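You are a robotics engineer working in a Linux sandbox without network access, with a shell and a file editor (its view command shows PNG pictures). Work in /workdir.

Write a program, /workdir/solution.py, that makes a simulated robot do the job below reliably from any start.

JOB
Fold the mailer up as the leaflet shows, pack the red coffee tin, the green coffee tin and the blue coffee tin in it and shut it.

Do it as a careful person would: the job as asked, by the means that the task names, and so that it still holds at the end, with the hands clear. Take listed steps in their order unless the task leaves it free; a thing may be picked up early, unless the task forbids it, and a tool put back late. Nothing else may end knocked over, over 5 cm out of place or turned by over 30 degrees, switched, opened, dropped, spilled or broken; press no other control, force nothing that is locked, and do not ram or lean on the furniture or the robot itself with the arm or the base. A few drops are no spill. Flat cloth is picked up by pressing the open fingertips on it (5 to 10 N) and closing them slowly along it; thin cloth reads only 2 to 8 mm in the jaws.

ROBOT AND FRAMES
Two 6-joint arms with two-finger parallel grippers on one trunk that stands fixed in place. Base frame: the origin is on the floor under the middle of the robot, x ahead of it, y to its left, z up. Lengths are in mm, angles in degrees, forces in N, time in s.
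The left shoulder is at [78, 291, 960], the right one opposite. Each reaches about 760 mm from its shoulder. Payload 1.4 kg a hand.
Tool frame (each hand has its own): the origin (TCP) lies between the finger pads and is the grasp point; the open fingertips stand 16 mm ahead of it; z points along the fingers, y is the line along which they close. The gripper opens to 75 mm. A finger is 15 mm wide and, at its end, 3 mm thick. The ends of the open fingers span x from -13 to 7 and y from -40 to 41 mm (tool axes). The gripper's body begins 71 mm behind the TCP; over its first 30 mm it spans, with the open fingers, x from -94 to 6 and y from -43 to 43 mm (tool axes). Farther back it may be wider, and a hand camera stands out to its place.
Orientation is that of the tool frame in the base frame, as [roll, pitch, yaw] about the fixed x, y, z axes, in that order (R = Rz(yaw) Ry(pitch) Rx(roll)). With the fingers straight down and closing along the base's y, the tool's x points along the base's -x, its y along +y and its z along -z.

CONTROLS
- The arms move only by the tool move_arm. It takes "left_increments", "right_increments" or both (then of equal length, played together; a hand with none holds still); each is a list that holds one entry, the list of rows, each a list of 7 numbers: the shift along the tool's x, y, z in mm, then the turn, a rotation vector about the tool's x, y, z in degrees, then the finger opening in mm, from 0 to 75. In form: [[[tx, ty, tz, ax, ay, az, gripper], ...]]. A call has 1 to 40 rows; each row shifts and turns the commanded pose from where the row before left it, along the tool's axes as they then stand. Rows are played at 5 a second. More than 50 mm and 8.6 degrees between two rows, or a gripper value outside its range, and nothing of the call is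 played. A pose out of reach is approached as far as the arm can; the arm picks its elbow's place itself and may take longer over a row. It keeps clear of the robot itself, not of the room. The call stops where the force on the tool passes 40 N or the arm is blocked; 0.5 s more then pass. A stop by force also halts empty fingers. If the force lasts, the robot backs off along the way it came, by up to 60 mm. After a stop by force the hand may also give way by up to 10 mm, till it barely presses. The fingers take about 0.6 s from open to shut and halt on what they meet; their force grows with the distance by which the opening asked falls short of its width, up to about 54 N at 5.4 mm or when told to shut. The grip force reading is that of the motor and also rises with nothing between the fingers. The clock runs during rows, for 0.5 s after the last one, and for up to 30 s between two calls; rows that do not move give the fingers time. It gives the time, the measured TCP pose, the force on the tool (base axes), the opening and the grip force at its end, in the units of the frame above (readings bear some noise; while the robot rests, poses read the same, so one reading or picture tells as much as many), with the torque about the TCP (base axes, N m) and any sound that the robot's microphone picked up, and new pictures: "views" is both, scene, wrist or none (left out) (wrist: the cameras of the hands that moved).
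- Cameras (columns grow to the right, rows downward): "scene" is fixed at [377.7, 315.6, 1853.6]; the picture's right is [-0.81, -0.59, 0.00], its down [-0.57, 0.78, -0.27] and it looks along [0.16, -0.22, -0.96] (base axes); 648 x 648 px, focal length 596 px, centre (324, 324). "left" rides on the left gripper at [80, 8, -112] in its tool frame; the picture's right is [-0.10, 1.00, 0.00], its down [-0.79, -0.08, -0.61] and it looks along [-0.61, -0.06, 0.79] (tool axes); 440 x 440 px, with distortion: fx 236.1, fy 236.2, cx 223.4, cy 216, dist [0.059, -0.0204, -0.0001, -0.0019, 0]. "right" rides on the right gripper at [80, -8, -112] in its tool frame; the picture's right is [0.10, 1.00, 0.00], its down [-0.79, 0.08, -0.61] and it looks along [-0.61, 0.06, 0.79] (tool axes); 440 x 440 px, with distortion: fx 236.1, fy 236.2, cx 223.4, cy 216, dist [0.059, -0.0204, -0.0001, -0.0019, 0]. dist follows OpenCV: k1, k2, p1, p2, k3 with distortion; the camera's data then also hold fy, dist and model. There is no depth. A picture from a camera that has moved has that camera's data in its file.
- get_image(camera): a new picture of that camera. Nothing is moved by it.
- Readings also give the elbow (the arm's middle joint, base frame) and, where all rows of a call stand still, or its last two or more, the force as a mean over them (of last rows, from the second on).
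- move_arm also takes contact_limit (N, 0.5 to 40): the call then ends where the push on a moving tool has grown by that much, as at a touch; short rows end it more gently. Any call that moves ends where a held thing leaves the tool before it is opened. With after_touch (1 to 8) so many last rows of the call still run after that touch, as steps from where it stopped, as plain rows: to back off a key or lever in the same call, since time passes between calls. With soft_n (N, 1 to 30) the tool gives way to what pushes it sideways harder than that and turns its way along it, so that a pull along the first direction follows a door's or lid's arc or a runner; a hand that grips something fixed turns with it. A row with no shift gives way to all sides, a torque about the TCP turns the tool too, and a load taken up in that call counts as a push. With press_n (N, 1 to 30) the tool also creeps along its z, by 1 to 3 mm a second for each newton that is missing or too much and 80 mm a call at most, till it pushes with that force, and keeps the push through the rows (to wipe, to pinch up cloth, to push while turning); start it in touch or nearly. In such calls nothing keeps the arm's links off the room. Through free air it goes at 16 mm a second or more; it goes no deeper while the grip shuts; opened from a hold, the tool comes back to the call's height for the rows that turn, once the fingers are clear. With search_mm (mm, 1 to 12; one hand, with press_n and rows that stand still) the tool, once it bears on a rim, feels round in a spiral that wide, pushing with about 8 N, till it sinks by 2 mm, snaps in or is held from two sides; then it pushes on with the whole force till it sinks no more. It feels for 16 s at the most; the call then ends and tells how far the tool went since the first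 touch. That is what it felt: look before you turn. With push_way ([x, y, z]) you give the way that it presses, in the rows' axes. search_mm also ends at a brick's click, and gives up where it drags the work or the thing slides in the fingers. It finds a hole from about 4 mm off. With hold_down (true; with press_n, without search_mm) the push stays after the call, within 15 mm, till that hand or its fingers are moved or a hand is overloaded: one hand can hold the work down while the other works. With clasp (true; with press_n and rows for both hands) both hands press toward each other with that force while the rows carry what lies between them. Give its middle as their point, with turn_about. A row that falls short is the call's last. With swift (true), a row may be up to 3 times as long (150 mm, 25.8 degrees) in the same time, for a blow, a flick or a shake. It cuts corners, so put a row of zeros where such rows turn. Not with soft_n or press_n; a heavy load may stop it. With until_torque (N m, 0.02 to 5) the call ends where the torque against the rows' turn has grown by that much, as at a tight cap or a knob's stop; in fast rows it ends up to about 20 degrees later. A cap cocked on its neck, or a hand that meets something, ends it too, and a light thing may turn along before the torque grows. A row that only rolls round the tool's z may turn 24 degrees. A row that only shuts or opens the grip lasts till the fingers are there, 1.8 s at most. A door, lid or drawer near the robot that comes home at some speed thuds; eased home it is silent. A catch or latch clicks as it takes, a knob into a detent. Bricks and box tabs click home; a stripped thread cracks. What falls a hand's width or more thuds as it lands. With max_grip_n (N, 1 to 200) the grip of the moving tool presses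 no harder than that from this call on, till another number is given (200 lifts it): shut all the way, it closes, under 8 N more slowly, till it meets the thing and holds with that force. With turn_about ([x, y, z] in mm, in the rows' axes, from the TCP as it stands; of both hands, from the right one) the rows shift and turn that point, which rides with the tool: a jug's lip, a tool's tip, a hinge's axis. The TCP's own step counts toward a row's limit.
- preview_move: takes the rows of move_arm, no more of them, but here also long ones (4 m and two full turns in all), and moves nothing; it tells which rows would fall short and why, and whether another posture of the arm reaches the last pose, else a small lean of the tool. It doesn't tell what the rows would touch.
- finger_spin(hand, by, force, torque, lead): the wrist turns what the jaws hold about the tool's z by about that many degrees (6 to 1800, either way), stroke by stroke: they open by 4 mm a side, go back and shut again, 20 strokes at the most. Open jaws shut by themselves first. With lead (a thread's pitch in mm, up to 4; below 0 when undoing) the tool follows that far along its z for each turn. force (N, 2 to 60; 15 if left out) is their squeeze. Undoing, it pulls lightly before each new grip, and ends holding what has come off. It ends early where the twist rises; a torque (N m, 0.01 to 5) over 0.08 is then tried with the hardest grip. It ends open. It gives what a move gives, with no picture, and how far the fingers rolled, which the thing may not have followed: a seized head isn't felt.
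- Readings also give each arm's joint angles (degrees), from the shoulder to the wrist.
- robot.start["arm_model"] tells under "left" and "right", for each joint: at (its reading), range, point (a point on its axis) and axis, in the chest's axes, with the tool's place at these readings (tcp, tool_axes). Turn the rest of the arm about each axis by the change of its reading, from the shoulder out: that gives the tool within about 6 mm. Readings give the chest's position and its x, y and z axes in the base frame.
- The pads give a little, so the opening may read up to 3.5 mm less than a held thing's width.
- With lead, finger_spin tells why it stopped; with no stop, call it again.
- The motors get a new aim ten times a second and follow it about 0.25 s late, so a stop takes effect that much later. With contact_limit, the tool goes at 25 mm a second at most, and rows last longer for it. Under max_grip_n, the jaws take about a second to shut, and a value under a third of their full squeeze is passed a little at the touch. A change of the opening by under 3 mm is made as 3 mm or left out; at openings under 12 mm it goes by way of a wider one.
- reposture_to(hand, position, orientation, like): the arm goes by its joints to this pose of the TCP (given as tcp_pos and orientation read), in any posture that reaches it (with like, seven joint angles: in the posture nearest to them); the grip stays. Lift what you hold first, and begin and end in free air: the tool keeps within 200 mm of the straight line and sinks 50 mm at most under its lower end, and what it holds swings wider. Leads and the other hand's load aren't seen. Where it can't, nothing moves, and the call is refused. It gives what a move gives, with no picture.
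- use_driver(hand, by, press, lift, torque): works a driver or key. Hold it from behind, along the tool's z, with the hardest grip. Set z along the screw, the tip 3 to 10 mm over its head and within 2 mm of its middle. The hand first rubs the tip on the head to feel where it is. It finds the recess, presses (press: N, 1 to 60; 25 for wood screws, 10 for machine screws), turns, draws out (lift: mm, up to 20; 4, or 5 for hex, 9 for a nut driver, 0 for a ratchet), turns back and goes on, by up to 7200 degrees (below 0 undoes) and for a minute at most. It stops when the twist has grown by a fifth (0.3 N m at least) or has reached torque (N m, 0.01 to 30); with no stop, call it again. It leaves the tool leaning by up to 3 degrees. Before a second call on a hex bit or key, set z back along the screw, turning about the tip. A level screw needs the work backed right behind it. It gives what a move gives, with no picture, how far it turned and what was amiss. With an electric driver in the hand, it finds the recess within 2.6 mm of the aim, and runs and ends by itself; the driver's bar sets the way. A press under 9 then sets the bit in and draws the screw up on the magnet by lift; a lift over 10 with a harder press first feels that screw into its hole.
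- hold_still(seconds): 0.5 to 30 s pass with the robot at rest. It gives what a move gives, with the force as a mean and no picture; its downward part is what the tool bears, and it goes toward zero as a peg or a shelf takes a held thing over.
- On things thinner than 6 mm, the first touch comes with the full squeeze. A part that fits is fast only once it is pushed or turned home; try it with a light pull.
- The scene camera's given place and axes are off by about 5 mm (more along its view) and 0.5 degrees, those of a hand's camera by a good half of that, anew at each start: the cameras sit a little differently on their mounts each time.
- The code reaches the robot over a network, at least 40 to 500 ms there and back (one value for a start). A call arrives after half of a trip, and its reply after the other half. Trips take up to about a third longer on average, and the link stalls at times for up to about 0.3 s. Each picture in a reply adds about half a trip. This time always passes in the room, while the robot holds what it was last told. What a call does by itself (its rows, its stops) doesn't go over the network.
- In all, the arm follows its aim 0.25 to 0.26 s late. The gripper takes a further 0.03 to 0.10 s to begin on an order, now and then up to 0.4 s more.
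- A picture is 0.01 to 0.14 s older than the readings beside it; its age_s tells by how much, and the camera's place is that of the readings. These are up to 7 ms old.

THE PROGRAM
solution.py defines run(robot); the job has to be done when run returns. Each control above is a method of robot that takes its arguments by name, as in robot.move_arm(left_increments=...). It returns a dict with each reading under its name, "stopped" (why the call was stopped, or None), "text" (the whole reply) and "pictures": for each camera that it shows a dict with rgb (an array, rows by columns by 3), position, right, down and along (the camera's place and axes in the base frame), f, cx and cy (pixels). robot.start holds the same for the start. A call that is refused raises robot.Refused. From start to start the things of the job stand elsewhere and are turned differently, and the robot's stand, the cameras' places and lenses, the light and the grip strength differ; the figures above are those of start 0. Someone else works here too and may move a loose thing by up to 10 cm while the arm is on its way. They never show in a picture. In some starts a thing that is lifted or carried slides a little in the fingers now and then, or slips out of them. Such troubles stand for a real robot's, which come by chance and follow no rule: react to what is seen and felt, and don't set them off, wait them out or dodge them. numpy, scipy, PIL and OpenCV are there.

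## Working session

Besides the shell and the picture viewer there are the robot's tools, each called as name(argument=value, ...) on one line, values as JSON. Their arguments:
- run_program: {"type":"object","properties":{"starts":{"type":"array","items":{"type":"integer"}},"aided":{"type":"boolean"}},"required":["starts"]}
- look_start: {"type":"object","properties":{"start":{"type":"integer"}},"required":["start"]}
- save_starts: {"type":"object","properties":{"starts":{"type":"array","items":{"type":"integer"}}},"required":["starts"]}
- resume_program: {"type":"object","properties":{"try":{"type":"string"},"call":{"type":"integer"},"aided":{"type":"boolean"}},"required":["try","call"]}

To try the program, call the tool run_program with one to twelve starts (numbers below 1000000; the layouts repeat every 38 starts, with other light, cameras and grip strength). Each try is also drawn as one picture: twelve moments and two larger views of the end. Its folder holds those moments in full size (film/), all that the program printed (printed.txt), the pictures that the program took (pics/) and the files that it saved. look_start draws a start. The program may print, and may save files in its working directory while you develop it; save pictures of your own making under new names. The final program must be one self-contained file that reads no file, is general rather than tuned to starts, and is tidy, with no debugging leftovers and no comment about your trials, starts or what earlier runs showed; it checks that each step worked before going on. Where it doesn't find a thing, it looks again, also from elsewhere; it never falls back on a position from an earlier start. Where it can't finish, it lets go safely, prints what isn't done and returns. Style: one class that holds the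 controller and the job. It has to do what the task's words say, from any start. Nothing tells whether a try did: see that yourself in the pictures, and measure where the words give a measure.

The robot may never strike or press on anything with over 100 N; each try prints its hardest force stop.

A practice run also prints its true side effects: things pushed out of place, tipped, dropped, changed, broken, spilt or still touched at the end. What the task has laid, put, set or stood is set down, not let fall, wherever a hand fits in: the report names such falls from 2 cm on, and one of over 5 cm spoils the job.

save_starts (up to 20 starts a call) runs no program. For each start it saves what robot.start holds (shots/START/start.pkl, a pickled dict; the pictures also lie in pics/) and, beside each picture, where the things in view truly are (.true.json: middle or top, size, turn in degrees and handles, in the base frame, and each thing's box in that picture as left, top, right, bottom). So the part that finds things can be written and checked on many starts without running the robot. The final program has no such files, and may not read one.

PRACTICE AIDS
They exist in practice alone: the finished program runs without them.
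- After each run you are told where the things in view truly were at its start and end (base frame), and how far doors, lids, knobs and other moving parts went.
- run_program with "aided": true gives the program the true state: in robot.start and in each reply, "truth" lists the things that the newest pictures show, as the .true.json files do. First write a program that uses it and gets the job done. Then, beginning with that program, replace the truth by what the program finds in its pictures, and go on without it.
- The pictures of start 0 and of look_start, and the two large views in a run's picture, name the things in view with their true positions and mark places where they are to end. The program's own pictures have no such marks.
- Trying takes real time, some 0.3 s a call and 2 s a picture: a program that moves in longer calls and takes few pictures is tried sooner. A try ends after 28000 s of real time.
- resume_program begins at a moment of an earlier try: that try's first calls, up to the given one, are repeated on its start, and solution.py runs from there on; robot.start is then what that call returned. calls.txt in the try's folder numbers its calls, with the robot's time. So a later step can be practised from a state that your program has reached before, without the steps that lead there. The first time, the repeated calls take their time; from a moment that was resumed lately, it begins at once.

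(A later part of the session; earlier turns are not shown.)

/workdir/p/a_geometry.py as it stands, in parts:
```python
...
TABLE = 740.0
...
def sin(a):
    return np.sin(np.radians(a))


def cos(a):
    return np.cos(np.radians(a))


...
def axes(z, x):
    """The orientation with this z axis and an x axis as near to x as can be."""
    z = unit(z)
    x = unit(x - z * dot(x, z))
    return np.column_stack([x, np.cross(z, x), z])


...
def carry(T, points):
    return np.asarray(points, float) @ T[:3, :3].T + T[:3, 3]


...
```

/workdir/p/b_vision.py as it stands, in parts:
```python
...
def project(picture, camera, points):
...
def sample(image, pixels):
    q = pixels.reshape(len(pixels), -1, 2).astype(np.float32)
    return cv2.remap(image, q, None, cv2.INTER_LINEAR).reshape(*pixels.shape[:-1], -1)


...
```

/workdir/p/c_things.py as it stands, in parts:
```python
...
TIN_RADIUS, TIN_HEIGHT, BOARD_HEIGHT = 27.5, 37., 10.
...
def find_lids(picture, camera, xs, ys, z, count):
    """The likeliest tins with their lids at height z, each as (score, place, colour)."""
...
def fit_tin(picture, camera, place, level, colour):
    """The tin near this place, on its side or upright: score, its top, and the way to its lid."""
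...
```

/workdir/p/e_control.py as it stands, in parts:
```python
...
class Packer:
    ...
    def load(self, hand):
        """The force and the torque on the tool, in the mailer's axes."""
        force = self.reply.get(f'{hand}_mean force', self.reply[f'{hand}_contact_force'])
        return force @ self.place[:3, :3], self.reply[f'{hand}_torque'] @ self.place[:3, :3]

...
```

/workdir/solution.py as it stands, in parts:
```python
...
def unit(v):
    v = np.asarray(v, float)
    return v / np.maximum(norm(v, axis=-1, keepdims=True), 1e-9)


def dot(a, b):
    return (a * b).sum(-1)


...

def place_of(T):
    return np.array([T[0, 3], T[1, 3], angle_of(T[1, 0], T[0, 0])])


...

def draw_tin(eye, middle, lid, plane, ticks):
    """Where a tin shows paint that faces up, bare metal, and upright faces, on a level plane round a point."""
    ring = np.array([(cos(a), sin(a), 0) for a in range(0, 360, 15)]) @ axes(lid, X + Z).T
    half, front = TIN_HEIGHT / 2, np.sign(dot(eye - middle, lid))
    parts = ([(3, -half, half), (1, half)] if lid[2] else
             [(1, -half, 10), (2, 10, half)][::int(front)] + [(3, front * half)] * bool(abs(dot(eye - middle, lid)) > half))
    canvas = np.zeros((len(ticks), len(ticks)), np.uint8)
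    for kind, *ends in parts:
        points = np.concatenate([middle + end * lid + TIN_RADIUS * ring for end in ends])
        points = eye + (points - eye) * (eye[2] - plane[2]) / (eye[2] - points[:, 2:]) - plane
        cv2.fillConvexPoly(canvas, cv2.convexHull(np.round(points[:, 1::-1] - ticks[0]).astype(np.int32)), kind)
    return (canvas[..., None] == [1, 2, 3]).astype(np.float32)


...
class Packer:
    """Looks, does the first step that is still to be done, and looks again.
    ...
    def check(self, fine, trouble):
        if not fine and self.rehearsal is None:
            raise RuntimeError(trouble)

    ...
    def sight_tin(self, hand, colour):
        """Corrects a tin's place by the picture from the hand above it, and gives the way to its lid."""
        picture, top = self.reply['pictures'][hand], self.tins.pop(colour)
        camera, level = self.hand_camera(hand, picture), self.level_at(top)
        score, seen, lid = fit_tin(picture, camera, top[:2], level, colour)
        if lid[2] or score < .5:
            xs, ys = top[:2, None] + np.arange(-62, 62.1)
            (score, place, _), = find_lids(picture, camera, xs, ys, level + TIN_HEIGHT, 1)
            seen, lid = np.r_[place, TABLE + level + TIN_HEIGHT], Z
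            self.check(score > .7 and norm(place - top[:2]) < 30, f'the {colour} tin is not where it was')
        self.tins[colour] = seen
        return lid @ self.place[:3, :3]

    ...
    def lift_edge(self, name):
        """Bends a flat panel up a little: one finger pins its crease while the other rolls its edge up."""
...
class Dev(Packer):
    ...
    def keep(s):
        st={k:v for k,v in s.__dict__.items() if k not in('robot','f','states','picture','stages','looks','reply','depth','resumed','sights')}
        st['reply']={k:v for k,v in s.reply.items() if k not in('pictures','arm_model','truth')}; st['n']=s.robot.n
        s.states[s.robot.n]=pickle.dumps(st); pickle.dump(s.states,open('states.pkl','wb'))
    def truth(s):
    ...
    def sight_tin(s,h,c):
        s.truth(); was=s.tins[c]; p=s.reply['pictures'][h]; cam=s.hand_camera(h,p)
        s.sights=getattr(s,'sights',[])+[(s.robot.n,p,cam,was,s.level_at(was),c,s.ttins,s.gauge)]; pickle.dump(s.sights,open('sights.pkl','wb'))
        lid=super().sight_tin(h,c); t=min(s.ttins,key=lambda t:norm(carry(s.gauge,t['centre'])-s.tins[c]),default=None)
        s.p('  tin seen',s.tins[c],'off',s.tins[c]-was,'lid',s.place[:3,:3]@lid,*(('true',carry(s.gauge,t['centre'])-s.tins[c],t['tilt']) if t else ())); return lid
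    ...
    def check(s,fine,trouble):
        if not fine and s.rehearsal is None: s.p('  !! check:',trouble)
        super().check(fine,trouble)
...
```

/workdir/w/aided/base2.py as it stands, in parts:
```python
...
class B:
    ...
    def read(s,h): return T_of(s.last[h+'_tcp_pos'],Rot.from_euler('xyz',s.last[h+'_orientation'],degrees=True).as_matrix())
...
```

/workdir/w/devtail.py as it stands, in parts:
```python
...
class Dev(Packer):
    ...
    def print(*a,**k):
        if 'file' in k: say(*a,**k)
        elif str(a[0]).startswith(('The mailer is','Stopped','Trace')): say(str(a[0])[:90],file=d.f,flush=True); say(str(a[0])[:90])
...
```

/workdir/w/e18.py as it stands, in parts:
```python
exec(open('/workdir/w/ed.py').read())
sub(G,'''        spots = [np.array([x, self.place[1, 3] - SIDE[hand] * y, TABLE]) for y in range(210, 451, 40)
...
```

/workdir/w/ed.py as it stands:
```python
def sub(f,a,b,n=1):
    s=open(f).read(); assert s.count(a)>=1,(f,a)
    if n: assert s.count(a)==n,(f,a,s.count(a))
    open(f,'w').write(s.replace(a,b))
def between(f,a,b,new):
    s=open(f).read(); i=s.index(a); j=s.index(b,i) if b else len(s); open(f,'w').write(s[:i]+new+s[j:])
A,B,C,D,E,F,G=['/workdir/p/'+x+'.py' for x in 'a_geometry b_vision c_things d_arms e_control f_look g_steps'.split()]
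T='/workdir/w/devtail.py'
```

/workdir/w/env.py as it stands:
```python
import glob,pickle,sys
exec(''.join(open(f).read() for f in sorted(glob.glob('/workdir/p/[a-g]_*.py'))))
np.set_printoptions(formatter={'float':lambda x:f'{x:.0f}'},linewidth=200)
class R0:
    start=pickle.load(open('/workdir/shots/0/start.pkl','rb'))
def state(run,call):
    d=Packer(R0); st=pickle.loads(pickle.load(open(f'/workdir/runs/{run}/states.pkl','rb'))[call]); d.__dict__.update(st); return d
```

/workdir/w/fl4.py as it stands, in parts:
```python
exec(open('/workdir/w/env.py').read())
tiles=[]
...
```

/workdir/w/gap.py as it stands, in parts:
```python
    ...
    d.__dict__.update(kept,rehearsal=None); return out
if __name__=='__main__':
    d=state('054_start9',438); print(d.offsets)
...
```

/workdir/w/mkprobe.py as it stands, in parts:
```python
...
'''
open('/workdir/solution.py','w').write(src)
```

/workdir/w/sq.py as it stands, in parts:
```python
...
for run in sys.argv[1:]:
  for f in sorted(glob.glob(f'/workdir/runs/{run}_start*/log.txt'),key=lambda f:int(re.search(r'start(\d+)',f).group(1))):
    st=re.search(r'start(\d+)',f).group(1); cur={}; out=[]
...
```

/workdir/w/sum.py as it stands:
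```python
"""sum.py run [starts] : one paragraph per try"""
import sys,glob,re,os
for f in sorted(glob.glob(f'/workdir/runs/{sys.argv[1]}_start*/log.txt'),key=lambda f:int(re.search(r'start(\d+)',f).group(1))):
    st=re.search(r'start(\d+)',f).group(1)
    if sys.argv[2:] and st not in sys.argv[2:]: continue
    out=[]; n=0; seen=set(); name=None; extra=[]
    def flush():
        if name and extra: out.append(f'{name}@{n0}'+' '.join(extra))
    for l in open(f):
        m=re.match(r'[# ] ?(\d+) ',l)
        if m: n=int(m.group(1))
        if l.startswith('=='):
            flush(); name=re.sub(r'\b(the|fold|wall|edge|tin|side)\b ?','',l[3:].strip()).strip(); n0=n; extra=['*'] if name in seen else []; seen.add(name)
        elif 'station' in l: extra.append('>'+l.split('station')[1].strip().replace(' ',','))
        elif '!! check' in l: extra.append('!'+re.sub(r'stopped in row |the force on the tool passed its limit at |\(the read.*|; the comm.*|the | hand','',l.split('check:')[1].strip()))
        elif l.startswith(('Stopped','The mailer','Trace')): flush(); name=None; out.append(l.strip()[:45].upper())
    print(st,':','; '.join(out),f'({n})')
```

```bash
cd /workdir && python3 w/sum.py 063 | cut -c1-1100
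```

```text
39 : lift right inner@41>[370,280,-65]; lift front@70!edge slipped from fingers; lift front@87*; crease back@150>[370,280,-65]; raise front@180>[370,260,-60]; right back ear@212>[375,293,-59] >[376,320,-60] >[377,345,-60] >[377,374,-60]; right front ear@266>[340,260,-65]; left back ear@290>[350,260,-80]; left front ear@314>[350,20,-105]; square front@350>[370,120,-100]; lock right@372>[360,70,-95]; lock left@458*; lock left@484*; pack blue@547*; pack blue@561*; pack blue@575*; pack blue@589* (617)
40 : lift right inner@38>[400,230,-70] >[400,230,-70]; right back ear@183>[330,150,-90]; right front ear@207>[400,90,-90]; square back@259>[390,0.0,-100]; pack red@389*; pack green@420*; tuck flap@480>[400,20,-85]; THE MAILER IS FOLDED, PACKED AND SHUT. (527)
41 : lift right inner@38>[400,200,-75] >[400,200,-75]; lift front@80!edge slipped from fingers; lift front@98*; right back ear@196>[380,230,-75]; left front ear@248>[430,190,-75]; square back@272>[390,200,-85]; lock right@306!out of reach; lock left@345>[380,80,-90]; pack green@421*; pack green@435*; pack green@449*; pack green@463* !13 (right): held thing left tool; pack green@475*; pack green@489*; pack green@503*; STOPPED: COULD NOT PACK THE GREEN TIN. NOT DO (505)
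47 : lift right inner@39>[430,110,-80] >[430,110,-80]; crease back@146>[430,110,-80]; square back@251>[370,100,-85]; square back@273*; pack green@400*; pack green@414*; pack green@428*; pack green@442*; pack green@456*; pack green@470*; pack green@484*; STOPPED: COULD NOT PACK THE GREEN TIN. NOT DO (485)
52 : lift right inner@38>[410,170,-75]; raise front@153>[440,110,-90]; square back@242>[370,90,-85]; pack green@379*; pack blue@405*; left wing@435* !wing was missed; shut lid@482>[380,40,-80]; THE MAILER IS FOLDED, PACKED AND SHUT. (513)
55 : lift right inner@42>[350,260,-65] >[390,250,-65]; lift front@90!edge slipped from fingers; lift front@108*; raise front@190>[410,250,-80]; right back ear@223>[340,240,-70]; left front ear@275>[350,272,-70] >[350,20,-105]; square front@321>[370,80,-100]; lock right@343>[360,100,-95]; pack red@447*; left wing@487>[370,80,-90]; THE MAILER IS FOLDED, PACKED AND SHUT. (568)
59 : lift right inner@41>[390,210,-65] !edge slipped from fingers; lift right inner@71* !edge slipped from fingers; lift right inner@88* !edge slipped from fingers; lift right inner@105*; raise front@200>[450,230,-85]; right back ear@235>[370,240,-75]; left front ear@287>[450,200,-75]; square back@311>[390,200,-85] >[360,190,-80]; lock right@355>[330,220,-70]; lock left@402>[370,90,-90]; pack green@480*; pack green@494*; pack green@508*; pack green@526* (558)
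64 : lift front@66!edge slipped from fingers; lift front@86*; raise front@182>[440,190,-80] >[440,190,-80] >[440,190,-80]; right back ear@255>[420,210,-80]; left front ear@323>[390,40,-100]; square back@355>[370,180,-85]; square back@385*; pack red@500>[400,40,-80]; pack green@549*; pack green@567*; pack green@589*; pack green@607*; pack green@629* (669)
65 : lift front@56!edge slipped from fingers; lift front@72*; raise front@148>[450,140,-110]; right back ear@186>[380,50,-105]; right front ear@210>[410,70,-95]; square back@262>[380,0.0,-110]; lock right@296>[400,60,-90]; pack green@416*; pack green@430*; left wing@456>[400,30,-85]; THE MAILER IS FOLDED, PACKED AND SHUT. (538)
66 : lift front@56!edge slipped from fingers; lift front@72*; raise front@152>[420,230,-80]; right back ear@186>[370,230,-75]; left front ear@238>[430,210,-70]; square back@262>[350,200,-80]; lock right@296>[370,210,-80]; lock left@342>[370,100,-85]; pack green@403!5 (right): held thing left tool; pack green@414*; pack green@428*; pack blue@455*; pack blue@469*; pack blue@483* !8 (right): held thing left tool; pack blue@494* (519)
68 : lift right inner@38>[340,210,-75]; lift front@67!edge slipped from fingers; lift front@83* !out of reach; lift front@92* !edge slipped from fingers; lift front@108* !out of reach; lift front@117* !out of reach; lift front@126* !out of reach; lift front@135* !out of reach; lift front@144*; STOPPED: COULD NOT LIFT THE FRONT EDGE. NOT D (146)
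74 : lift front@55!edge slipped from fingers; lift front@70* !edge slipped from fingers; lift front@85* !edge slipped from fingers; lift front@100* !out of reach; lift front@109* !out of reach; lift front@118* !out of reach; lift front@127* !out of reach; lift front@136*; STOPPED: COULD NOT LIFT THE FRONT EDGE. NOT D (138)
```

```bash
cd /workdir && for s in 41 47 59 64 66 39 40 65 55; do echo "--- $s"; sed -n '/== pack red/,$p' runs/063_start$s/log.txt | grep -E "^== pack|  plan|righting" | tr '\n' ' ' | sed 's/== pack the/\n/g' | cut -c1-130 | head -6; echo; done
```

```text
--- 41

--- 47

--- 59

--- 64

--- 66

--- 39

--- 40

--- 65

--- 55
```

```bash
cd /workdir && for s in 74 66 ; do echo "--- $s"; sed -n '/== lift the front/,/== lift the left/p' runs/063_start$s/log.txt | cut -c1-170 | head -30; done; echo; sed -n '/== lift the front/,/== lift the left/p' runs/059_start38/log.txt | cut -c1-170 | head -16
```

```text
--- 74
== lift the front edge
  confirm @1,0,0
 58 lift_edge:22 l [-58 -100 15] e [0.5 -0.3 0.2] F [0.2 -0.7 1.8] w71  | @1,0,0
 59 lift_edge:23 l [-58 -137 4.3] e [-2.6 -1.0 4.3] F [9.5 0.1 26] w73  | @1,0,0
 60 lift_edge:26 l [-50 -61 7.1] e [6.6 2.6 -1.9] F [1.6 2.3 29] w73  | @1,0,0
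 61 lift_edge:26 l [-51 -61 6.6] e [-0.5 0.2 0.3] F [-1.5 -3.0 24] w73  | @1,0,0
 62 lift_edge:30 l [-51 -60 6.9] e [-0.9 -2.5 0.7] F [-0.7 -8.0 22] w70  | @1,0,0
 63 lift_edge:36 l [-45 -40 -6.0] e [6.2 21 -12] F [-0.3 0.3 19] w16  | @2,-0,0
 64 lift_edge:39 l [-57 -90 36] e [-0.5 -2.6 -0.2] F [0.6 0.8 -1.3] w73  | @-1,-5,0
 65 lift_edge:40 l [-57 -88 68] e [-0.1 -0.8 -1.7] F [1.6 1.9 -1.7] w73  | @-1,-5,0
  !! check: the edge slipped from the fingers
 66 let_go:13 r [659 -381 301] e [1.6 1.3 -0.3] F [1.1 1.1 1.6] w75  | @-1,-5,0
# 70 look t=179 [334 285 -68] moved [-1.8 -5.4 0.2] agree 0.86/311 | @1,0,0  cpu 1
== lift the front edge
  confirm @1,0,0
 73 lift_edge:22 l [-67 -102 15] e [0.6 -0.9 0.4] F [0.2 -0.1 1.0] w70  | @1,0,0
 74 lift_edge:23 l [-66 -138 5.5] e [-2.2 -1.9 5.5] F [6.2 -0.1 21] w70  | @1,0,0
 75 lift_edge:26 l [-61 -66 8.2] e [4.3 1.6 -1.3] F [2.1 2.2 24] w70  | @1,0,0
 76 lift_edge:26 l [-62 -65 8.0] e [-0.1 0.6 0.6] F [1.7 -2.2 24] w70  | @1,0,0
 77 lift_edge:30 l [-62 -64 8.2] e [-0.6 -1.7 0.8] F [1.4 -9.5 26] w66  | @1,0,0
 78 lift_edge:36 l [-58 -49 -2.7] e [3.9 18 -10] F [-1.7 -1.4 25] w21  | @1,-0,0 FW=4
 79 lift_edge:39 l [-68 -92 35] e [-0.4 -1.9 -0.7] F [0.0 0.9 0.2] w70  | @-2,-4,0
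 80 lift_edge:40 l [-67 -91 69] e [0.3 -1.0 -1.4] F [1.4 1.4 -2.2] w70  | @-2,-4,0
  !! check: the edge slipped from the fingers
 81 let_go:13 r [659 -379 301] e [0.5 -0.4 -0.3] F [0.8 1.7 1.1] w75  | @-2,-4,0
# 85 look t=212 [329 285 -68] moved [-2.4 -4.3 0.3] agree 0.87/312 | @0,0,-0  cpu 1
== lift the front edge
 88 lift_edge:22 l [-49 -100 15] e [0.2 -0.9 0.1] F [0.7 -0.5 1.2] w73  | @0,0,-0
 89 lift_edge:23 l [-48 -137 5.3] e [-1.9 -1.2 5.3] F [5.3 0.0 20] w73  | @0,0,-0
 90 lift_edge:26 l [-43 -63 8.3] e [4.3 1.0 -1.9] F [-0.7 0.4 24] w73  | @0,0,-0
--- 66
== lift the front edge
 59 lift_edge:22 l [-53 -100 14] e [1.5 -1.0 0.4] F [-0.8 -0.4 1.3] w71  | @0,0,0
 60 lift_edge:23 l [-55 -137 1.2] e [-0.3 -1.4 1.2] F [-0.1 -1.0 12] w71  | @0,0,0
 61 lift_edge:26 l [-53 -64 5.2] e [2.8 0.4 -0.9] F [0.4 3.5 18] w73  | @0,0,0
 62 lift_edge:26 l [-51 -64 3.5] e [1.4 -0.5 -0.9] F [-1.8 4.0 24] w73  | @0,0,0
 63 lift_edge:26 l [-52 -63 3.2] e [-0.6 0.8 0.6] F [-0.2 -2.9 24] w73  | @0,0,0
 64 lift_edge:30 l [-52 -60 3.6] e [-1.0 0.3 1.0] F [-0.6 -5.7 22] w67  | @0,0,0
 65 lift_edge:36 l [-52 -51 -2.6] e [0.1 12 -5.1] F [-1.7 -2.6 21] w30  | @0,0,0 FW=4
 66 lift_edge:39 l [-54 -92 32] e [0.3 -3.3 1.7] F [0.5 1.0 -0.8] w74  | @0,-2,0
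 67 lift_edge:40 l [-53 -88 64] e [1.3 0.6 -0.2] F [0.4 0.7 -1.5] w74  | @0,-2,0
  !! check: the edge slipped from the fingers
 68 let_go:13 r [552 -443 300] e [0.7 0.9 -0.2] F [0.5 0.7 -0.0] w75  | @0,-2,0
# 72 look t=198 [360 227 -62] moved [-0.0 -1.7 0.1] agree 0.86/292 | @0,-0,0  cpu 1
== lift the front edge
 75 lift_edge:22 l [-65 -102 14] e [-0.6 -1.2 0.7] F [-1.3 -1.9 0.7] w70  | @0,-0,0
 76 lift_edge:23 l [-64 -138 1.3] e [-0.1 -1.8 1.3] F [0.8 1.1 13] w70  | @0,-0,0
 77 lift_edge:26 l [-63 -68 5.3] e [1.1 -0.4 -1.1] F [-0.2 4.9 24] w70  | @0,-0,0
 78 lift_edge:26 l [-62 -68 4.1] e [0.6 -0.4 -0.3] F [0.8 4.8 26] w70  | @0,-0,0
 79 lift_edge:26 l [-61 -68 3.2] e [1.7 0.2 -0.1] F [-0.9 0.2 27] w70  | @0,-0,0
 80 lift_edge:26 l [-63 -67 2.6] e [-1.9 1.1 0.3] F [-0.2 -6.2 29] w70  | @0,-0,0
 81 lift_edge:30 l [-62 -64 3.4] e [-1.5 0.9 1.1] F [-0.0 -6.9 27] w63  | @0,-0,0
 82 lift_edge:36 l [-64 -71 8.0] e [-1.8 -4.0 5.7] F [-0.7 -5.6 31] w59  | @1,1,0 FW=46
 83 lift_edge:39 l [-65 -95 31] e [-1.0 -3.5 1.9] F [1.0 0.4 -0.4] w70  | @0,-1,0 FW=19
 84 lift_edge:40 l [-63 -91 62] e [1.2 -0.1 -0.3] F [-0.5 -0.7 -1.7] w70  | @0,-1,0
# 88 look t=231 [359 227 -62] moved [-0.9 -0.4 -0.1] agree 0.85/290 | @1,-1,0  cpu 1
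== lift the left inner edge

== lift the front edge
 86 lift_edge:22 l [-54 -100 14] e [1.4 -1.0 0.6] F [-0.8 -1.1 -0.7] w71  | @-0,-0,0
 87 lift_edge:23 l [-54 -137 0.6] e [0.8 -1.1 0.6] F [-0.5 0.3 8.5] w71  | @-0,-0,0
 88 lift_edge:26 l [-52 -62 5.3] e [1.8 1.8 -0.5] F [-1.8 4.3 22] w73  | @-0,-0,0
 89 lift_edge:26 l [-51 -63 3.7] e [0.8 -1.0 -0.7] F [-1.2 3.2 23] w73  | @-0,-0,0
 90 lift_edge:26 l [-50 -63 3.1] e [1.5 0.2 0.3] F [0.5 3.7 23] w73  | @-0,-0,0
 91 lift_edge:26 l [-49 -62 2.8] e [0.9 0.9 0.6] F [-0.7 -3.5 25] w73  | @-0,-0,0
 92 lift_edge:30 l [-51 -61 2.7] e [-0.8 -2.0 0.4] F [0.9 -5.9 24] w69  | @1,-2,0
 93 lift_edge:36 l [-51 -53 -4.0] e [0.2 11 -6.1] F [-2.2 -4.5 23] w33  | @1,-2,0 FW=5
 94 lift_edge:39 l [-52 -92 31] e [1.4 -2.4 0.7] F [1.2 2.0 -0.4] w73  | @0,-3,0
 95 lift_edge:40 l [-52 -90 63] e [1.6 0.0 -1.3] F [0.6 1.8 -1.6] w73  | @0,-3,0
  !! check: the edge slipped from the fingers
 96 let_go:13 l [-49 -87 110] e [0.5 -1.3 -1.5] F [-1.1 -1.1 -0.0] w73  | @0,-3,0
 97 let_go:13 r [622 -321 300] e [-0.3 0.1 -0.8] F [-0.4 -0.7 -0.9] w0  | @0,-3,0
# 101 look t=294 [388 213 -76] moved [0.0 -2.1 0.2] agree 0.72/152 | @0,-1,0 WRONG FW:-1/5 cpu 2
== lift the front edge
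```

```bash
cd /workdir && for s in 41 47 59 64 66 39 40 65 55; do echo "--- $s"; sed -n '/== pack the red/,$p' runs/063_start$s/log.txt | grep -E "^== pack|  plan|righting" | tr '\n' ' ' | sed 's/== pack the/\n/g' | cut -c1-130 | head -6; echo; done; for r in 05{3,4,9} 063; do echo $r $(grep -h -A1 "^== lift" runs/${r}_start*/log.txt | grep -c "^== lift the front") $(python3 w/sum.py $r | grep -o "lift front@[0-9]*\*\? \?!edge" | wc -l) $(ls -d runs/${r}_start* | wc -l); done
```

```text
--- 41

 red tin   plan right lean 20 [196 186 36] [-53 -14 28] room 23 9 
 green tin   plan right lean 0 [217 93 36] [59 -14 28] room 26 9   righting leans -0 -0 [225 90 38] [342 4.7 28] room 28 19 
 green tin   plan right lean 0 [333 9.2 26] [59 -14 28] room 16 9   righting leans -25 47 [342 4.0 28] [342 4.3 26] room 9 14 
 green tin   plan right lean 0 [350 21 44] [59 -14 28] room 37 9   righting leans 50 -25 [355 15 28] [371 -26 25] room 17 17 
 green tin   plan right lean 0 [362 -21 26] [59 -14 28] room 24 9   righting leans -30 45 [373 -27 28] [342 34 25] room 15 18 

--- 47

 red tin   plan right lean 35 [433 236 36] [-53 -14 28] room 21 8 
 green tin   plan right lean 15 [391 156 36] [59 -14 28] room 24 7   righting leans -15 -15 [404 164 38] [265 -26 28] room 19 22 
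 green tin   plan right lean 0 [260 -25 25] [59 -14 28] room 25 8   righting leans -25 47 [263 -28 27] [265 -26 26] room 11 21 
 green tin   plan right lean 0 [253 -12 43] [59 -14 28] room 28 8   righting leans 50 -25 [254 -17 27] [295 -29 25] room 17 16 
 green tin   plan right lean 0 [289 -26 25] [59 -14 28] room 25 8   righting leans -25 47 [292 -29 27] [265 -26 26] room 19 21 

--- 59

 red tin   plan right lean 20 [215 108 35] [-53 -14 28] room 23 9 
 green tin   plan right lean 0 [238 17 35] [59 -14 28] room 26 9   righting leans -15 47 [244 14 37] [357 11 29] room 22 24 
 green tin   plan right lean 0 [355 16 43] [59 -14 28] room 37 9   righting leans 50 -25 [362 13 27] [357 11 25] room 17 17 
 green tin   plan right lean 0 [350 11 26] [59 -14 28] room 19 9   righting leans -25 47 [357 6.3 28] [357 11 26] room 18 21 
 green tin   plan right lean 0 [381 18 44] [59 -14 28] room 44 9   righting leans 50 -25 [378 22 28] [357 11 25] room 17 17 

--- 64

 red tin   plan right lean 15 [219 125 36] [-53 -14 28] room 24 7 
 green tin   plan right lean 5 [296 80 36] [59 -14 28] room 25 5   righting leans -0 -0 [301 78 38] [264 -77 28] room 24 28 
 green tin   plan right lean 5 [256 -67 26] [59 -14 28] room 25 5   righting leans -30 45 [260 -73 28] [264 -76 25] room 16 20 
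 green tin   plan right lean 5 [267 -69 44] [59 -14 28] room 43 5   righting leans 50 -25 [263 -66 28] [264 -76 25] room 17 17 
 green tin   plan right lean 5 [257 -72 26] [59 -14 28] room 25 5   righting leans -30 45 [260 -77 28] [264 -76 25] room 15 20 

--- 66

 red tin   plan right lean 25 [227 132 36] [-53 -14 28] room 23 9 
 green tin   plan right lean 0 [228 36 36] [59 -14 28] room 26 9   righting leans -10 47 [230 37 38] [333 -37 30] room 24 19 
 green tin   plan right lean 0 [228 62 36] [59 -14 28] room 25 9   righting leans -0 -0 [231 64 38] [332 -38 28] room 24 18 
 green tin   plan right lean 0 [330 -35 26] [59 -14 28] room 16 9 
 blue tin   plan right lean 35 [229 -59 35] [3.0 7.0 28] room 21 4   righting leans -25 47 [245 -77 37] [333 -37 26] room 12 16 

--- 39

 red tin   plan right lean 15 [84 168 35] [-53 -14 28] room 17 9 
 green tin   plan right lean 25 [130 258 35] [59 -14 28] room 21 9 
 blue tin   plan right lean 40 [159 354 35] [262 82 24] room 21 20 
 blue tin   plan right lean 0 [244 97 25] [-1.0 10 28] room 25 7   righting leans -25 47 [252 92 27] [262 82 26] room 19 21 
 blue tin   plan right lean 0 [239 85 43] [-1.0 10 28] room 38 7   righting leans 50 -25 [247 81 27] [262 82 25] room 17 17 

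--- 40

 red tin   plan right lean 25 [43 180 35] [-53 -14 28] room 13 9   righting leans 25 25 [57 180 37] [269 19 27] room 13 25 
 red tin   plan right lean 15 [256 23 25] [-53 -14 28] room 24 9 
 green tin   plan right lean 20 [135 215 35] [59 -14 28] room 23 9   righting leans -20 -20 [147 213 37] [269 18 27] room 5 21 
 green tin   plan right lean 0 [258 17 25] [59 -14 28] room 25 9 
 blue tin   plan right lean 35 [227 238 35] [3.0 7.0 28] room 21 7 

--- 65

 red tin   plan right lean 35 [49 198 36] [-53 -14 28] room 21 8 
 green tin   plan right lean 20 [139 191 36] [59 -14 28] room 23 7   righting leans -5 -5 [153 181 38] [284 2.0 28] room 9 26 
 green tin   plan right lean 0 [267 20 26] [59 -14 28] room 26 9   righting leans -30 45 [284 19 28] [280 24 25] room 18 20 
 green tin   plan right lean 0 [272 24 26] [59 -14 28] room 26 9 
 blue tin   plan right lean 35 [216 207 36] [3.0 10 28] room 21 8 

--- 55

 red tin   plan right lean 40 [219 339 35] [268 53 24] room 21 20 
 red tin   plan right lean 20 [255 47 25] [-53 -14 28] room 23 9 
 green tin   plan right lean 25 [190 241 35] [59 -14 28] room 23 9 
 blue tin   plan right lean 35 [159 152 35] [3.0 7.0 28] room 15 10 

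053 19 7 8
054 14 3 8
059 21 2 10
063 32 11 12
```

```bash
cd /workdir && cat > w/sg.py <<'E'
exec(open('/workdir/w/env.py').read())
def sights():
    for f in sorted(glob.glob('runs/06[2-9]*/sights.pkl')+glob.glob('runs/07*/sights.pkl')):
        for n,p,cam,was,level,c,tt,g in pickle.load(open(f,'rb')):
            if not tt: continue
            t=min(tt,key=lambda t:norm(carry(g,t['centre'])-was)); tc=carry(g,t['centre'])
            if norm((tc-was)[:2])>60: continue
            yield f[5:8]+'_'+f[14:].split('/')[0]+f' {n}',p,cam,was,level,c,t,tc
def tile(p,cam,top,lid,label,half_px=70):
    im=p['rgb'].copy(); half=27.5 if lid[2]<.5 else 18.5; mid=top-half*Z; ring=np.array([(cos(a),sin(a),0) for a in range(0,360,15)])@axes(lid,X+Z).T
    for e,col in ((-18.5,(0,255,255)),(18.5,(255,0,255))):
        for u in (project(p,cam,mid+e*lid+27.5*ring)+.5): im[int(np.clip(u[1],0,439)),int(np.clip(u[0],0,439))]=col
    u=np.clip(project(p,cam,mid),0,len(im)).astype(int); h=half_px; im=np.ascontiguousarray(np.pad(im,((h,h),(h,h),(0,0)))[u[1]:u[1]+2*h,u[0]:u[0]+2*h]); im=cv2.resize(im,(180,180),interpolation=cv2.INTER_CUBIC); cv2.putText(im,label,(2,12),0,.4,(255,255,255)); return im
def sheet(tiles,n=9):
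    tiles+=[tiles[0]*0]*(-len(tiles)%n)
    cv2.imwrite('w/m.png',np.vstack([np.hstack(tiles[i:i+n]) for i in range(0,len(tiles),n)])[...,::-1])
if __name__=='__main__':
    bad=[];ly=[];N=0
    for name,p,cam,was,level,c,t,tc in sights():
        o,top,lid=fit_tin(p,cam,was[:2],level,c); N+=1
        if (t['tilt']>45)!=(lid[2]<.5): bad.append(tile(p,cam,top,lid,f'{name} {t["tilt"]} {o:.2f}'))
        elif t['tilt']>45: ly.append(tile(p,cam,top,lid,f'{name} {t["tilt"]} {o:.2f}'))
    print(N,len(bad),len(ly)); sheet(bad[:27]+ly[::2][:18])
E
python3 w/sg.py
```

```text
99 46 31
```

View /workdir/w/m.png

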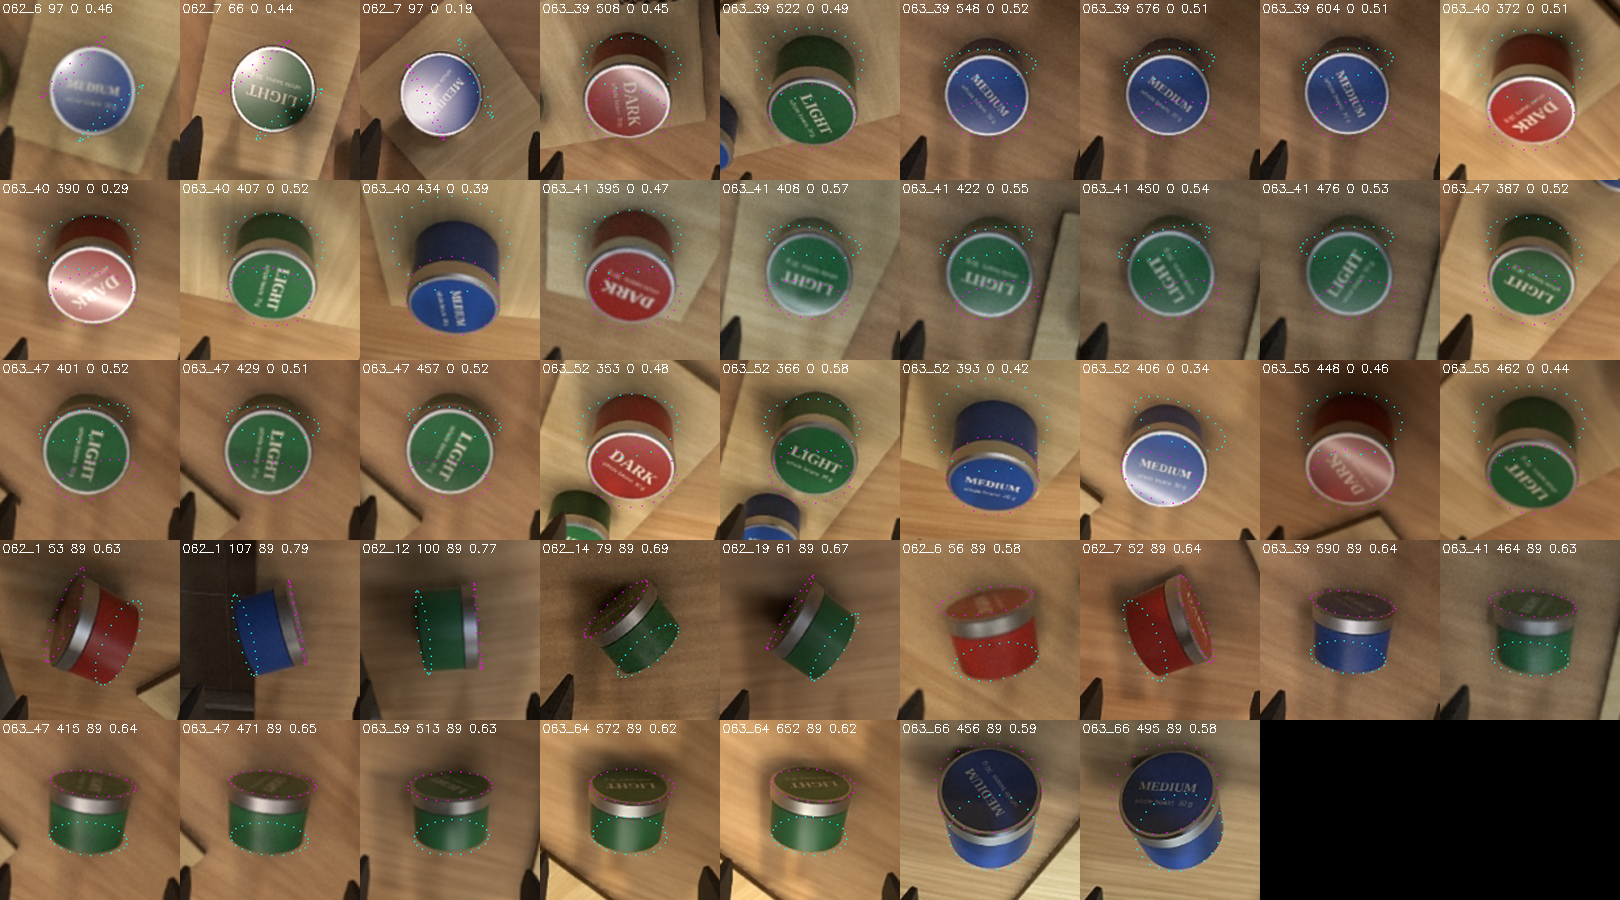

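```bash
cd /workdir && cat > w/sg2.py <<'E'
__name__='x'
exec(open('/workdir/w/sg.py').read())
def rim_shine(picture,camera,top,lid):
    ring=np.array([(cos(a),sin(a),0) for a in range(0,360,10)])@axes(lid,X+Z).T
    half=TIN_HEIGHT/2 if lid[2] else TIN_RADIUS
    middle=top-half*Z+lid*TIN_HEIGHT/2
    light=np.log(picture['rgb'].min(2)+4.).astype(np.float32)
    radii=np.arange(21,32.1,.5)
    best=-9
    for dx in (-2,-1,0,1,2):
      for dy in (-2,-1,0,1,2):
        v=sample(light,project(picture,camera,middle+[dx,dy,0]+ring[:,None]*radii[:,None]))[...,0]
        ridge=v[:,6:-6]-(v[:,:-12]+v[:,12:])/2
        r=ndimage.maximum_filter1d(ridge,3,axis=1)
        best=max(best,np.percentile(r,20,axis=0).max())
    return best
U=[];L=[]
for name,p,cam,was,level,c,t,tc in sights():
    xs,ys=was[:2,None]+np.arange(-62,62.1)
    (score,place,_),=find_lids(p,cam,xs,ys,level+37,1)
    r=rim_shine(p,cam,np.r_[place,TABLE+level+37],Z)
    o,top,lid=fit_tin(p,cam,was[:2],level,c)
    (L if t['tilt']>45 else U).append((round(float(r),2),round(float(score),2),round(float(o),2),'u' if lid[2] else 'l',name))
print('U',*sorted(U)[:10],sep='\n'); print('L',*sorted(L)[-8:],sep='\n'); print(min(x[2] for x in L))
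E
python3 w/sg2.py
```

```text
U
(0.24, 1.11, 0.5, 'u', '062_1 67')
(0.26, 1.07, 0.4, 'u', '062_19 39')
(0.27, 1.15, 0.44, 'u', '062_12 118')
(0.28, 0.95, 0.42, 'u', '062_19 48')
(0.29, 1.12, 0.44, 'u', '063_55 435')
(0.31, 1.19, 0.47, 'u', '062_14 93')
(0.32, 0.94, 0.57, 'l', '063_41 408')
(0.34, 1.06, 0.44, 'l', '063_55 462')
(0.35, 1.04, 0.57, 'u', '062_14 66')
(0.36, 1.05, 0.55, 'u', '062_12 79')
L
(0.04, 1.07, 0.75, 'l', '062_19 88')
(0.05, 0.82, 0.62, 'l', '063_64 572')
(0.05, 0.86, 0.69, 'l', '062_14 79')
(0.05, 0.92, 0.64, 'l', '063_41 490')
(0.05, 0.96, 0.74, 'l', '062_1 80')
(0.07, 0.83, 0.62, 'l', '063_64 612')
(0.11, 0.84, 0.58, 'l', '063_66 484')
(0.23, 0.9, 0.59, 'l', '063_66 456')
0.58
```

```bash
cd /workdir && cat > w/e19.py <<'E'
exec(open('/workdir/w/ed.py').read())
sub(C,'''def draw_tin(''','''def rim_shine(picture, camera, top):
    """How plainly the bright rim of a level lid shows all round this point."""
    ring = np.array([(cos(a), sin(a), 0) for a in range(0, 360, 10)])[:, None] * np.arange(21, 32.1, .5)[:, None]
    pale = np.log(picture['rgb'].min(2) + np.float32(4))
    shine = []
    for dx, dy in np.ndindex(5, 5):
        v = sample(pale, project(picture, camera, top + ring + [dx - 2, dy - 2, 0]))[..., 0]
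        ridge = ndimage.maximum_filter1d(v[:, 6:-6] - (v[:, :-12] + v[:, 12:]) / 2, 3)
        shine.append(np.percentile(ridge, 20, axis=0).max())
    return max(shine)


def draw_tin(''')
sub(F,'''        score, seen, lid = fit_tin(picture, camera, top[:2], level, colour)
        if lid[2] or score < .5:
            xs, ys = top[:2, None] + np.arange(-62, 62.1)
            (score, place, _), = find_lids(picture, camera, xs, ys, level + TIN_HEIGHT, 1)
            seen, lid = np.r_[place, TABLE + level + TIN_HEIGHT], Z
            self.check(score > .7 and norm(place - top[:2]) < 30, f'the {colour} tin is not where it was')
''','''        (score, place, _), = find_lids(picture, camera, *top[:2, None] + np.arange(-62, 62.1), level + TIN_HEIGHT, 1)
        upright = np.r_[place, TABLE + level + TIN_HEIGHT]
        fit, seen, lid = fit_tin(picture, camera, top[:2], level, colour)
        facing = dot(lid, unit(camera[:3, 3] - seen)) > .5   # such a lid can look as round as a level one
        if lid[2] or fit < .45 or rim_shine(picture, camera, upright) > .14 and not facing:
            seen, lid = upright, Z
            self.check(score > .7 and norm(place - top[:2]) < 30, f'the {colour} tin is not where it was')
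''')
E
python3 w/e19.py && cat > w/sg3.py <<'E'
__name__='x'
exec(open('/workdir/w/sg.py').read())
n=0;fac=[]
for name,p,cam,was,level,c,t,tc in sights():
    d=Packer(R0); d.reply={'pictures':{'right':p}}; d.hand_camera=lambda h,p:cam; d.level_at=lambda t:level; d.tins[c]=was
    try: lid=d.sight_tin('right',c)
    except RuntimeError as e: print(name,e); continue
    n+=1
    if (lid[2]<.5)!=(t['tilt']>45): print('WRONG',name)
    if t['tilt']<45:
        o,top,l=fit_tin(p,cam,was[:2],level,c)
        if not l[2]: fac.append((round(float(dot(l,unit(cam[:3,3]-top))),2),round(float(o),2)))
print(n,sorted(fac)[-6:])
E
python3 w/sg3.py
cat > w/le.py <<'E'
import re,sys,glob,pickle
import numpy as np
for run in sys.argv[1:]:
  for f in sorted(glob.glob(f'/workdir/runs/{run}_start*/log.txt')):
    src=open(f.replace('log.txt','solution.py')).read().split('\nRESUME=')[0]; G={}; exec(src,G)
    class R0: start=pickle.load(open('/workdir/shots/0/start.pkl','rb'))
    S=pickle.load(open(f.replace('log.txt','states.pkl'),'rb')); L=open(f).read().split('\n== ')
    seen={}
    for blk in L[1:]:
        name=blk.split('\n')[0]
        if not name.startswith('lift the front'): continue
        a=seen[name]=seen.get(name,-1)+1
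        m=re.search(r'\n (\d+) lift_edge',blk)
        if not m: continue
        k=max(c for c in S if c<int(m.group(1))); d=G['Packer'](R0); d.__dict__.update(pickle.loads(S[k])); d.attempt=a
        class Stop(Exception): pass
        def travel(plan,*x,**kw): d.got=plan; raise Stop
        d.travel=travel
        try: d.lift_edge('front')
        except Stop: pass
        (h,T),=d.got.items()
        ws=re.findall(r'lift_edge:(\d+).* e \[(.*?)\] F \[(.*?)\] w(\d+)',blk)
        print(f[14:25].strip('/l'),a,G['place_of'](d.place).round(),h[0],'xaxis',int(np.sign(T[0,0])),'ahead',round(float(np.degrees(np.arcsin(-T[0,2]*np.sign(T[0,0]))))),'n',sum(w[0]=='26' for w in ws),[f'w{w[3]} e[{w[1]}]' for w in ws if w[0]=='30'],'SLIP' if 'slipped' in blk else 'reach' if 'out of reach' in blk else 'miss' if 'missed' in blk else 'ok')
E
python3 w/le.py 059 063
```

```text
99 [(-0.4, 0.53), (-0.39, 0.55), (-0.37, 0.54), (-0.0, 0.46), (0.01, 0.19), (0.02, 0.44)]
059_start38 0 [390. 214. -76.] l xaxis -1 ahead 0 n 4 ['w69 e[-0.8 -2.0 0.4]'] SLIP
059_start38 1 [388. 213. -76.] l xaxis -1 ahead 0 n 1 ['w67 e[-0.8 -2.8 -1.0]'] ok
059_start40 0 [366. 228. -76.] l xaxis -1 ahead 0 n 4 ['w66 e[0.8 0.5 0.9]'] ok
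059_start43 0 [410. 161. -75.] l xaxis -1 ahead 10 n 4 ['w65 e[-0.6 0.2 -0.9]'] ok
059_start46 0 [381. 184. -80.] l xaxis -1 ahead 0 n 3 ['w65 e[0.4 0.1 0.6]'] ok
059_start47 0 [421. 101. -80.] l xaxis -1 ahead 20 n 4 ['w65 e[-2.3 -0.5 -0.6]'] ok
059_start47 1 [424.  96. -83.] l xaxis 1 ahead -10 n 2 [] reach
059_start47 2 [419. 101. -83.] l xaxis 1 ahead -25 n 2 ['w66 e[-1.4 3.4 1.8]'] ok
059_start50 0 [360. 134. -78.] l xaxis -1 ahead 0 n 3 ['w67 e[-1.4 -0.2 1.1]'] ok
059_start52 0 [395. 119. -83.] l xaxis -1 ahead 5 n 4 ['w65 e[-0.0 1.6 1.7]'] ok
059_start54 0 [377. 182. -77.] l xaxis -1 ahead 0 n 4 ['w68 e[-1.1 -0.7 0.9]'] SLIP
059_start54 1 [374. 181. -76.] l xaxis -1 ahead 0 n 4 ['w63 e[-0.3 0.9 1.2]'] ok
059_start59 0 [382. 225. -75.] l xaxis 1 ahead 0 n 1 [] reach
059_start59 1 [382. 225. -75.] l xaxis -1 ahead 0 n 4 ['w62 e[0.9 1.5 1.4]'] ok
059_start59 2 [381. 225. -77.] l xaxis -1 ahead 0 n 4 ['w62 e[0.6 2.2 0.8]'] ok
059_start60 0 [340.  75. -71.] l xaxis -1 ahead 0 n 0 [] reach
059_start60 1 [340.  75. -71.] l xaxis -1 ahead 0 n 0 [] reach
059_start60 2 [340.  75. -71.] l xaxis -1 ahead 0 n 1 [] reach
059_start60 3 [340.  75. -71.] l xaxis -1 ahead 0 n 0 [] reach
059_start60 4 [340.  75. -71.] l xaxis -1 ahead 0 n 0 [] reach
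059_start60 5 [340.  75. -71.] l xaxis -1 ahead 0 n 4 ['w63 e[-1.3 0.4 1.1]'] ok
063_start39 0 [361. 278. -69.] l xaxis -1 ahead 0 n 4 ['w68 e[-0.6 -1.4 0.2]'] SLIP
063_start39 1 [358. 278. -69.] l xaxis -1 ahead 0 n 4 ['w63 e[-0.7 -0.9 0.4]'] ok
063_start40 0 [394. 233. -71.] l xaxis -1 ahead 0 n 4 ['w65 e[0.9 0.9 1.1]'] ok
063_start41 0 [404. 201. -76.] l xaxis -1 ahead 0 n 4 ['w68 e[-0.2 0.2 1.2]'] SLIP
063_start41 1 [401. 202. -76.] l xaxis -1 ahead 0 n 3 ['w63 e[0.3 -1.5 0.2]'] ok
063_start47 0 [431. 108. -81.] l xaxis -1 ahead 25 n 4 ['w65 e[0.0 2.2 0.4]'] ok
063_start52 0 [404. 153. -79.] l xaxis -1 ahead 5 n 4 ['w65 e[-1.0 -0.0 0.8]'] ok
063_start55 0 [382. 252. -68.] l xaxis -1 ahead 0 n 4 ['w66 e[0.2 -2.8 -0.7]'] SLIP
063_start55 1 [380. 252. -67.] l xaxis -1 ahead 0 n 4 ['w63 e[-0.3 0.1 0.9]'] ok
063_start59 0 [388. 210. -66.] l xaxis -1 ahead 0 n 4 ['w66 e[0.6 0.4 1.1]'] ok
063_start64 0 [354. 177. -80.] l xaxis -1 ahead -5 n 3 ['w67 e[-0.7 -0.9 0.4]'] SLIP
063_start64 1 [350. 177. -80.] l xaxis -1 ahead -20 n 1 ['w69 e[-3.0 -5.5 1.4]'] ok
063_start65 0 [350. 233. -77.] l xaxis -1 ahead -20 n 2 ['w66 e[1.4 -1.0 0.4]'] SLIP
063_start65 1 [346. 234. -77.] l xaxis -1 ahead -25 n 1 ['w66 e[-3.0 -3.0 2.0]'] ok
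063_start66 0 [361. 228. -62.] l xaxis -1 ahead 0 n 3 ['w67 e[-1.0 0.3 1.0]'] SLIP
063_start66 1 [360. 227. -62.] l xaxis -1 ahead 0 n 4 ['w63 e[-1.5 0.9 1.1]'] ok
063_start68 0 [348. 214. -77.] l xaxis -1 ahead -25 n 2 ['w67 e[-0.4 -2.0 0.7]'] SLIP
063_start68 1 [341. 215. -76.] l xaxis -1 ahead -30 n 0 [] reach
063_start68 2 [341. 215. -76.] l xaxis -1 ahead -30 n 2 ['w69 e[-0.3 -1.6 0.5]'] SLIP
063_start68 3 [336. 215. -76.] l xaxis -1 ahead -30 n 0 [] reach
063_start68 4 [336. 215. -76.] l xaxis -1 ahead -30 n 0 [] reach
063_start68 5 [336. 215. -76.] l xaxis -1 ahead -30 n 0 [] reach
063_start68 6 [336. 215. -76.] l xaxis -1 ahead -25 n 0 [] reach
063_start74 0 [340. 285. -68.] l xaxis -1 ahead -20 n 2 ['w70 e[-0.9 -2.5 0.7]'] SLIP
063_start74 1 [334. 285. -68.] l xaxis -1 ahead -25 n 2 ['w66 e[-0.6 -1.7 0.8]'] SLIP
063_start74 2 [329. 285. -68.] l xaxis -1 ahead -25 n 2 ['w69 e[-1.4 -1.6 0.8]'] SLIP
063_start74 3 [324. 286. -68.] l xaxis -1 ahead -30 n 0 [] reach
063_start74 4 [324. 286. -68.] l xaxis -1 ahead -25 n 0 [] reach
063_start74 5 [324. 286. -68.] l xaxis -1 ahead -20 n 0 [] reach
063_start74 6 [324. 286. -68.] l xaxis -1 ahead -15 n 0 [] reach
```

```bash
cd /workdir && cat > w/le2.py <<'E'
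import re,sys,glob
from collections import defaultdict
T=defaultdict(list)
for run in sys.argv[1:]:
  for f in sorted(glob.glob(f'/workdir/runs/{run}_start*/log.txt')):
    seen={}
    for blk in open(f).read().split('\n== ')[1:]:
        name=blk.split('\n')[0]
        if not name.startswith('lift'): continue
        a=seen[name]=seen.get(name,-1)+1
        ws=re.findall(r'lift_edge:(\d+).* e \[(.*?)\] F \[(.*?)\] w(\d+)',blk); w=[x[3] for x in ws if x[0]=='30']
        if w and 'out of reach' not in blk: T[name,a%2].append(w[0]+('S' if 'slipped' in blk else 'M' if 'missed' in blk else ''))
for k in sorted(T): print(k,*sorted(T[k]))
E
python3 w/le2.py 053 054 059 063; sed -n '/== lift the right/,/== lift the front/p' runs/063_start59/log.txt | grep -E "lift_edge:(23|30|36)|look|==" | cut -c1-150
```

```text
('lift the front edge', 0) 62 64 64 65 65 65 65 65 65 65 65 66 66 66 66 66S 66S 67 67 67 67S 67S 67S 67S 68S 68S 68S 68S 69S 69S 69S 70S
('lift the front edge', 1) 56 61 62 62 63 63 63 63 63 63 64S 65 66 66S 67 69
('lift the left inner edge', 0) 63 63 63 64 64 64 64 65 65 65 65 65 65 65 66 66 66 66 66 66 67 67 67 67 67 68 68 68
('lift the left wing edge', 0) 56 56 57 57 57 57 57 57 57 57 58 58 58 58 58 58 58 58 59 59 59 59 59 59 59S 60 60 61S
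('lift the left wing edge', 1) 56 56
('lift the right inner edge', 0) 61 62 64 64 64 64 64 64 64 64 64 65 65 65 65 65 65 65 65 66 66 66 66 66 66 66S 67 67 67S 68 68
('lift the right inner edge', 1) 64 64S
== lift the right inner edge
# 55 look t=164 [392 207 -68] moved [3.3 1.2 -2.6] agree 0.79/188 | @-0,0,-0  cpu 1
 59 lift_edge:23 l [244 0.9 3.0] e [-1.2 0.9 3.0] F [0.9 -1.3 14] w71  | @-0,0,-0
 62 lift_edge:30 l [167 -2.0 3.1] e [0.6 1.2 -0.5] F [8.5 -1.5 25] w66  | @-0,0,-0
 63 lift_edge:36 l [147 -6.5 -10] e [-22 -4.6 -14] F [1.7 1.6 18] w12  | @-1,-1,-0
# 71 look t=207 [393 208 -67] moved [0.0 0.4 0.3] agree 0.79/185 | @-0,0,-1  cpu 1
== lift the right inner edge
 75 lift_edge:23 l [243 -9.0 2.6] e [-1.7 -0.0 2.6] F [1.0 -1.5 15] w68  | @-0,0,-1
 79 lift_edge:30 l [168 -14 -0.1] e [0.9 1.0 -1.2] F [8.4 -1.3 26] w64  | @-0,0,-1 RIW=2
 80 lift_edge:36 l [145 -20 -15] e [-26 -6.6 -16] F [3.7 2.2 19] w0  | @1,-0,-1
# 88 look t=250 [394 207 -67] moved [1.1 1.0 0.3] agree 0.79/190 | @0,1,0  cpu 1
== lift the right inner edge
 92 lift_edge:23 l [243 9.7 3.3] e [-2.3 0.7 3.3] F [-2.1 -2.3 12] w71  | @0,1,0
 96 lift_edge:30 l [166 5.4 1.9] e [1.1 0.6 -1.2] F [7.1 -1.3 26] w67  | @0,1,0
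 97 lift_edge:36 l [157 3.7 -6.4] e [-11 -1.8 -9.5] F [7.4 4.2 17] w42  | @-3,-1,0
# 105 look t=293 [392 207 -66] moved [-0.7 -2.4 0.9] agree 0.79/196 | @-0,0,0  cpu 1
== lift the right inner edge
 109 lift_edge:23 l [244 0.3 2.4] e [-1.5 0.3 2.4] F [-0.7 -1.8 15] w68  | @-0,0,0
 113 lift_edge:30 l [170 -3.9 3.0] e [1.7 0.7 0.4] F [7.6 0.1 25] w64  | @-0,0,0 RIW=3
 114 lift_edge:36 l [169 -1.8 0.9] e [-3.8 1.9 -1.6] F [7.3 3.3 21] w62  | @-3,-1,0 RIW=38 RWT=6
# 120 look t=330 [388 210 -66] moved [-4.3 -1.7 0.2] agree 0.79/185 | @0,1,-0  cpu 1
== lift the front edge
```

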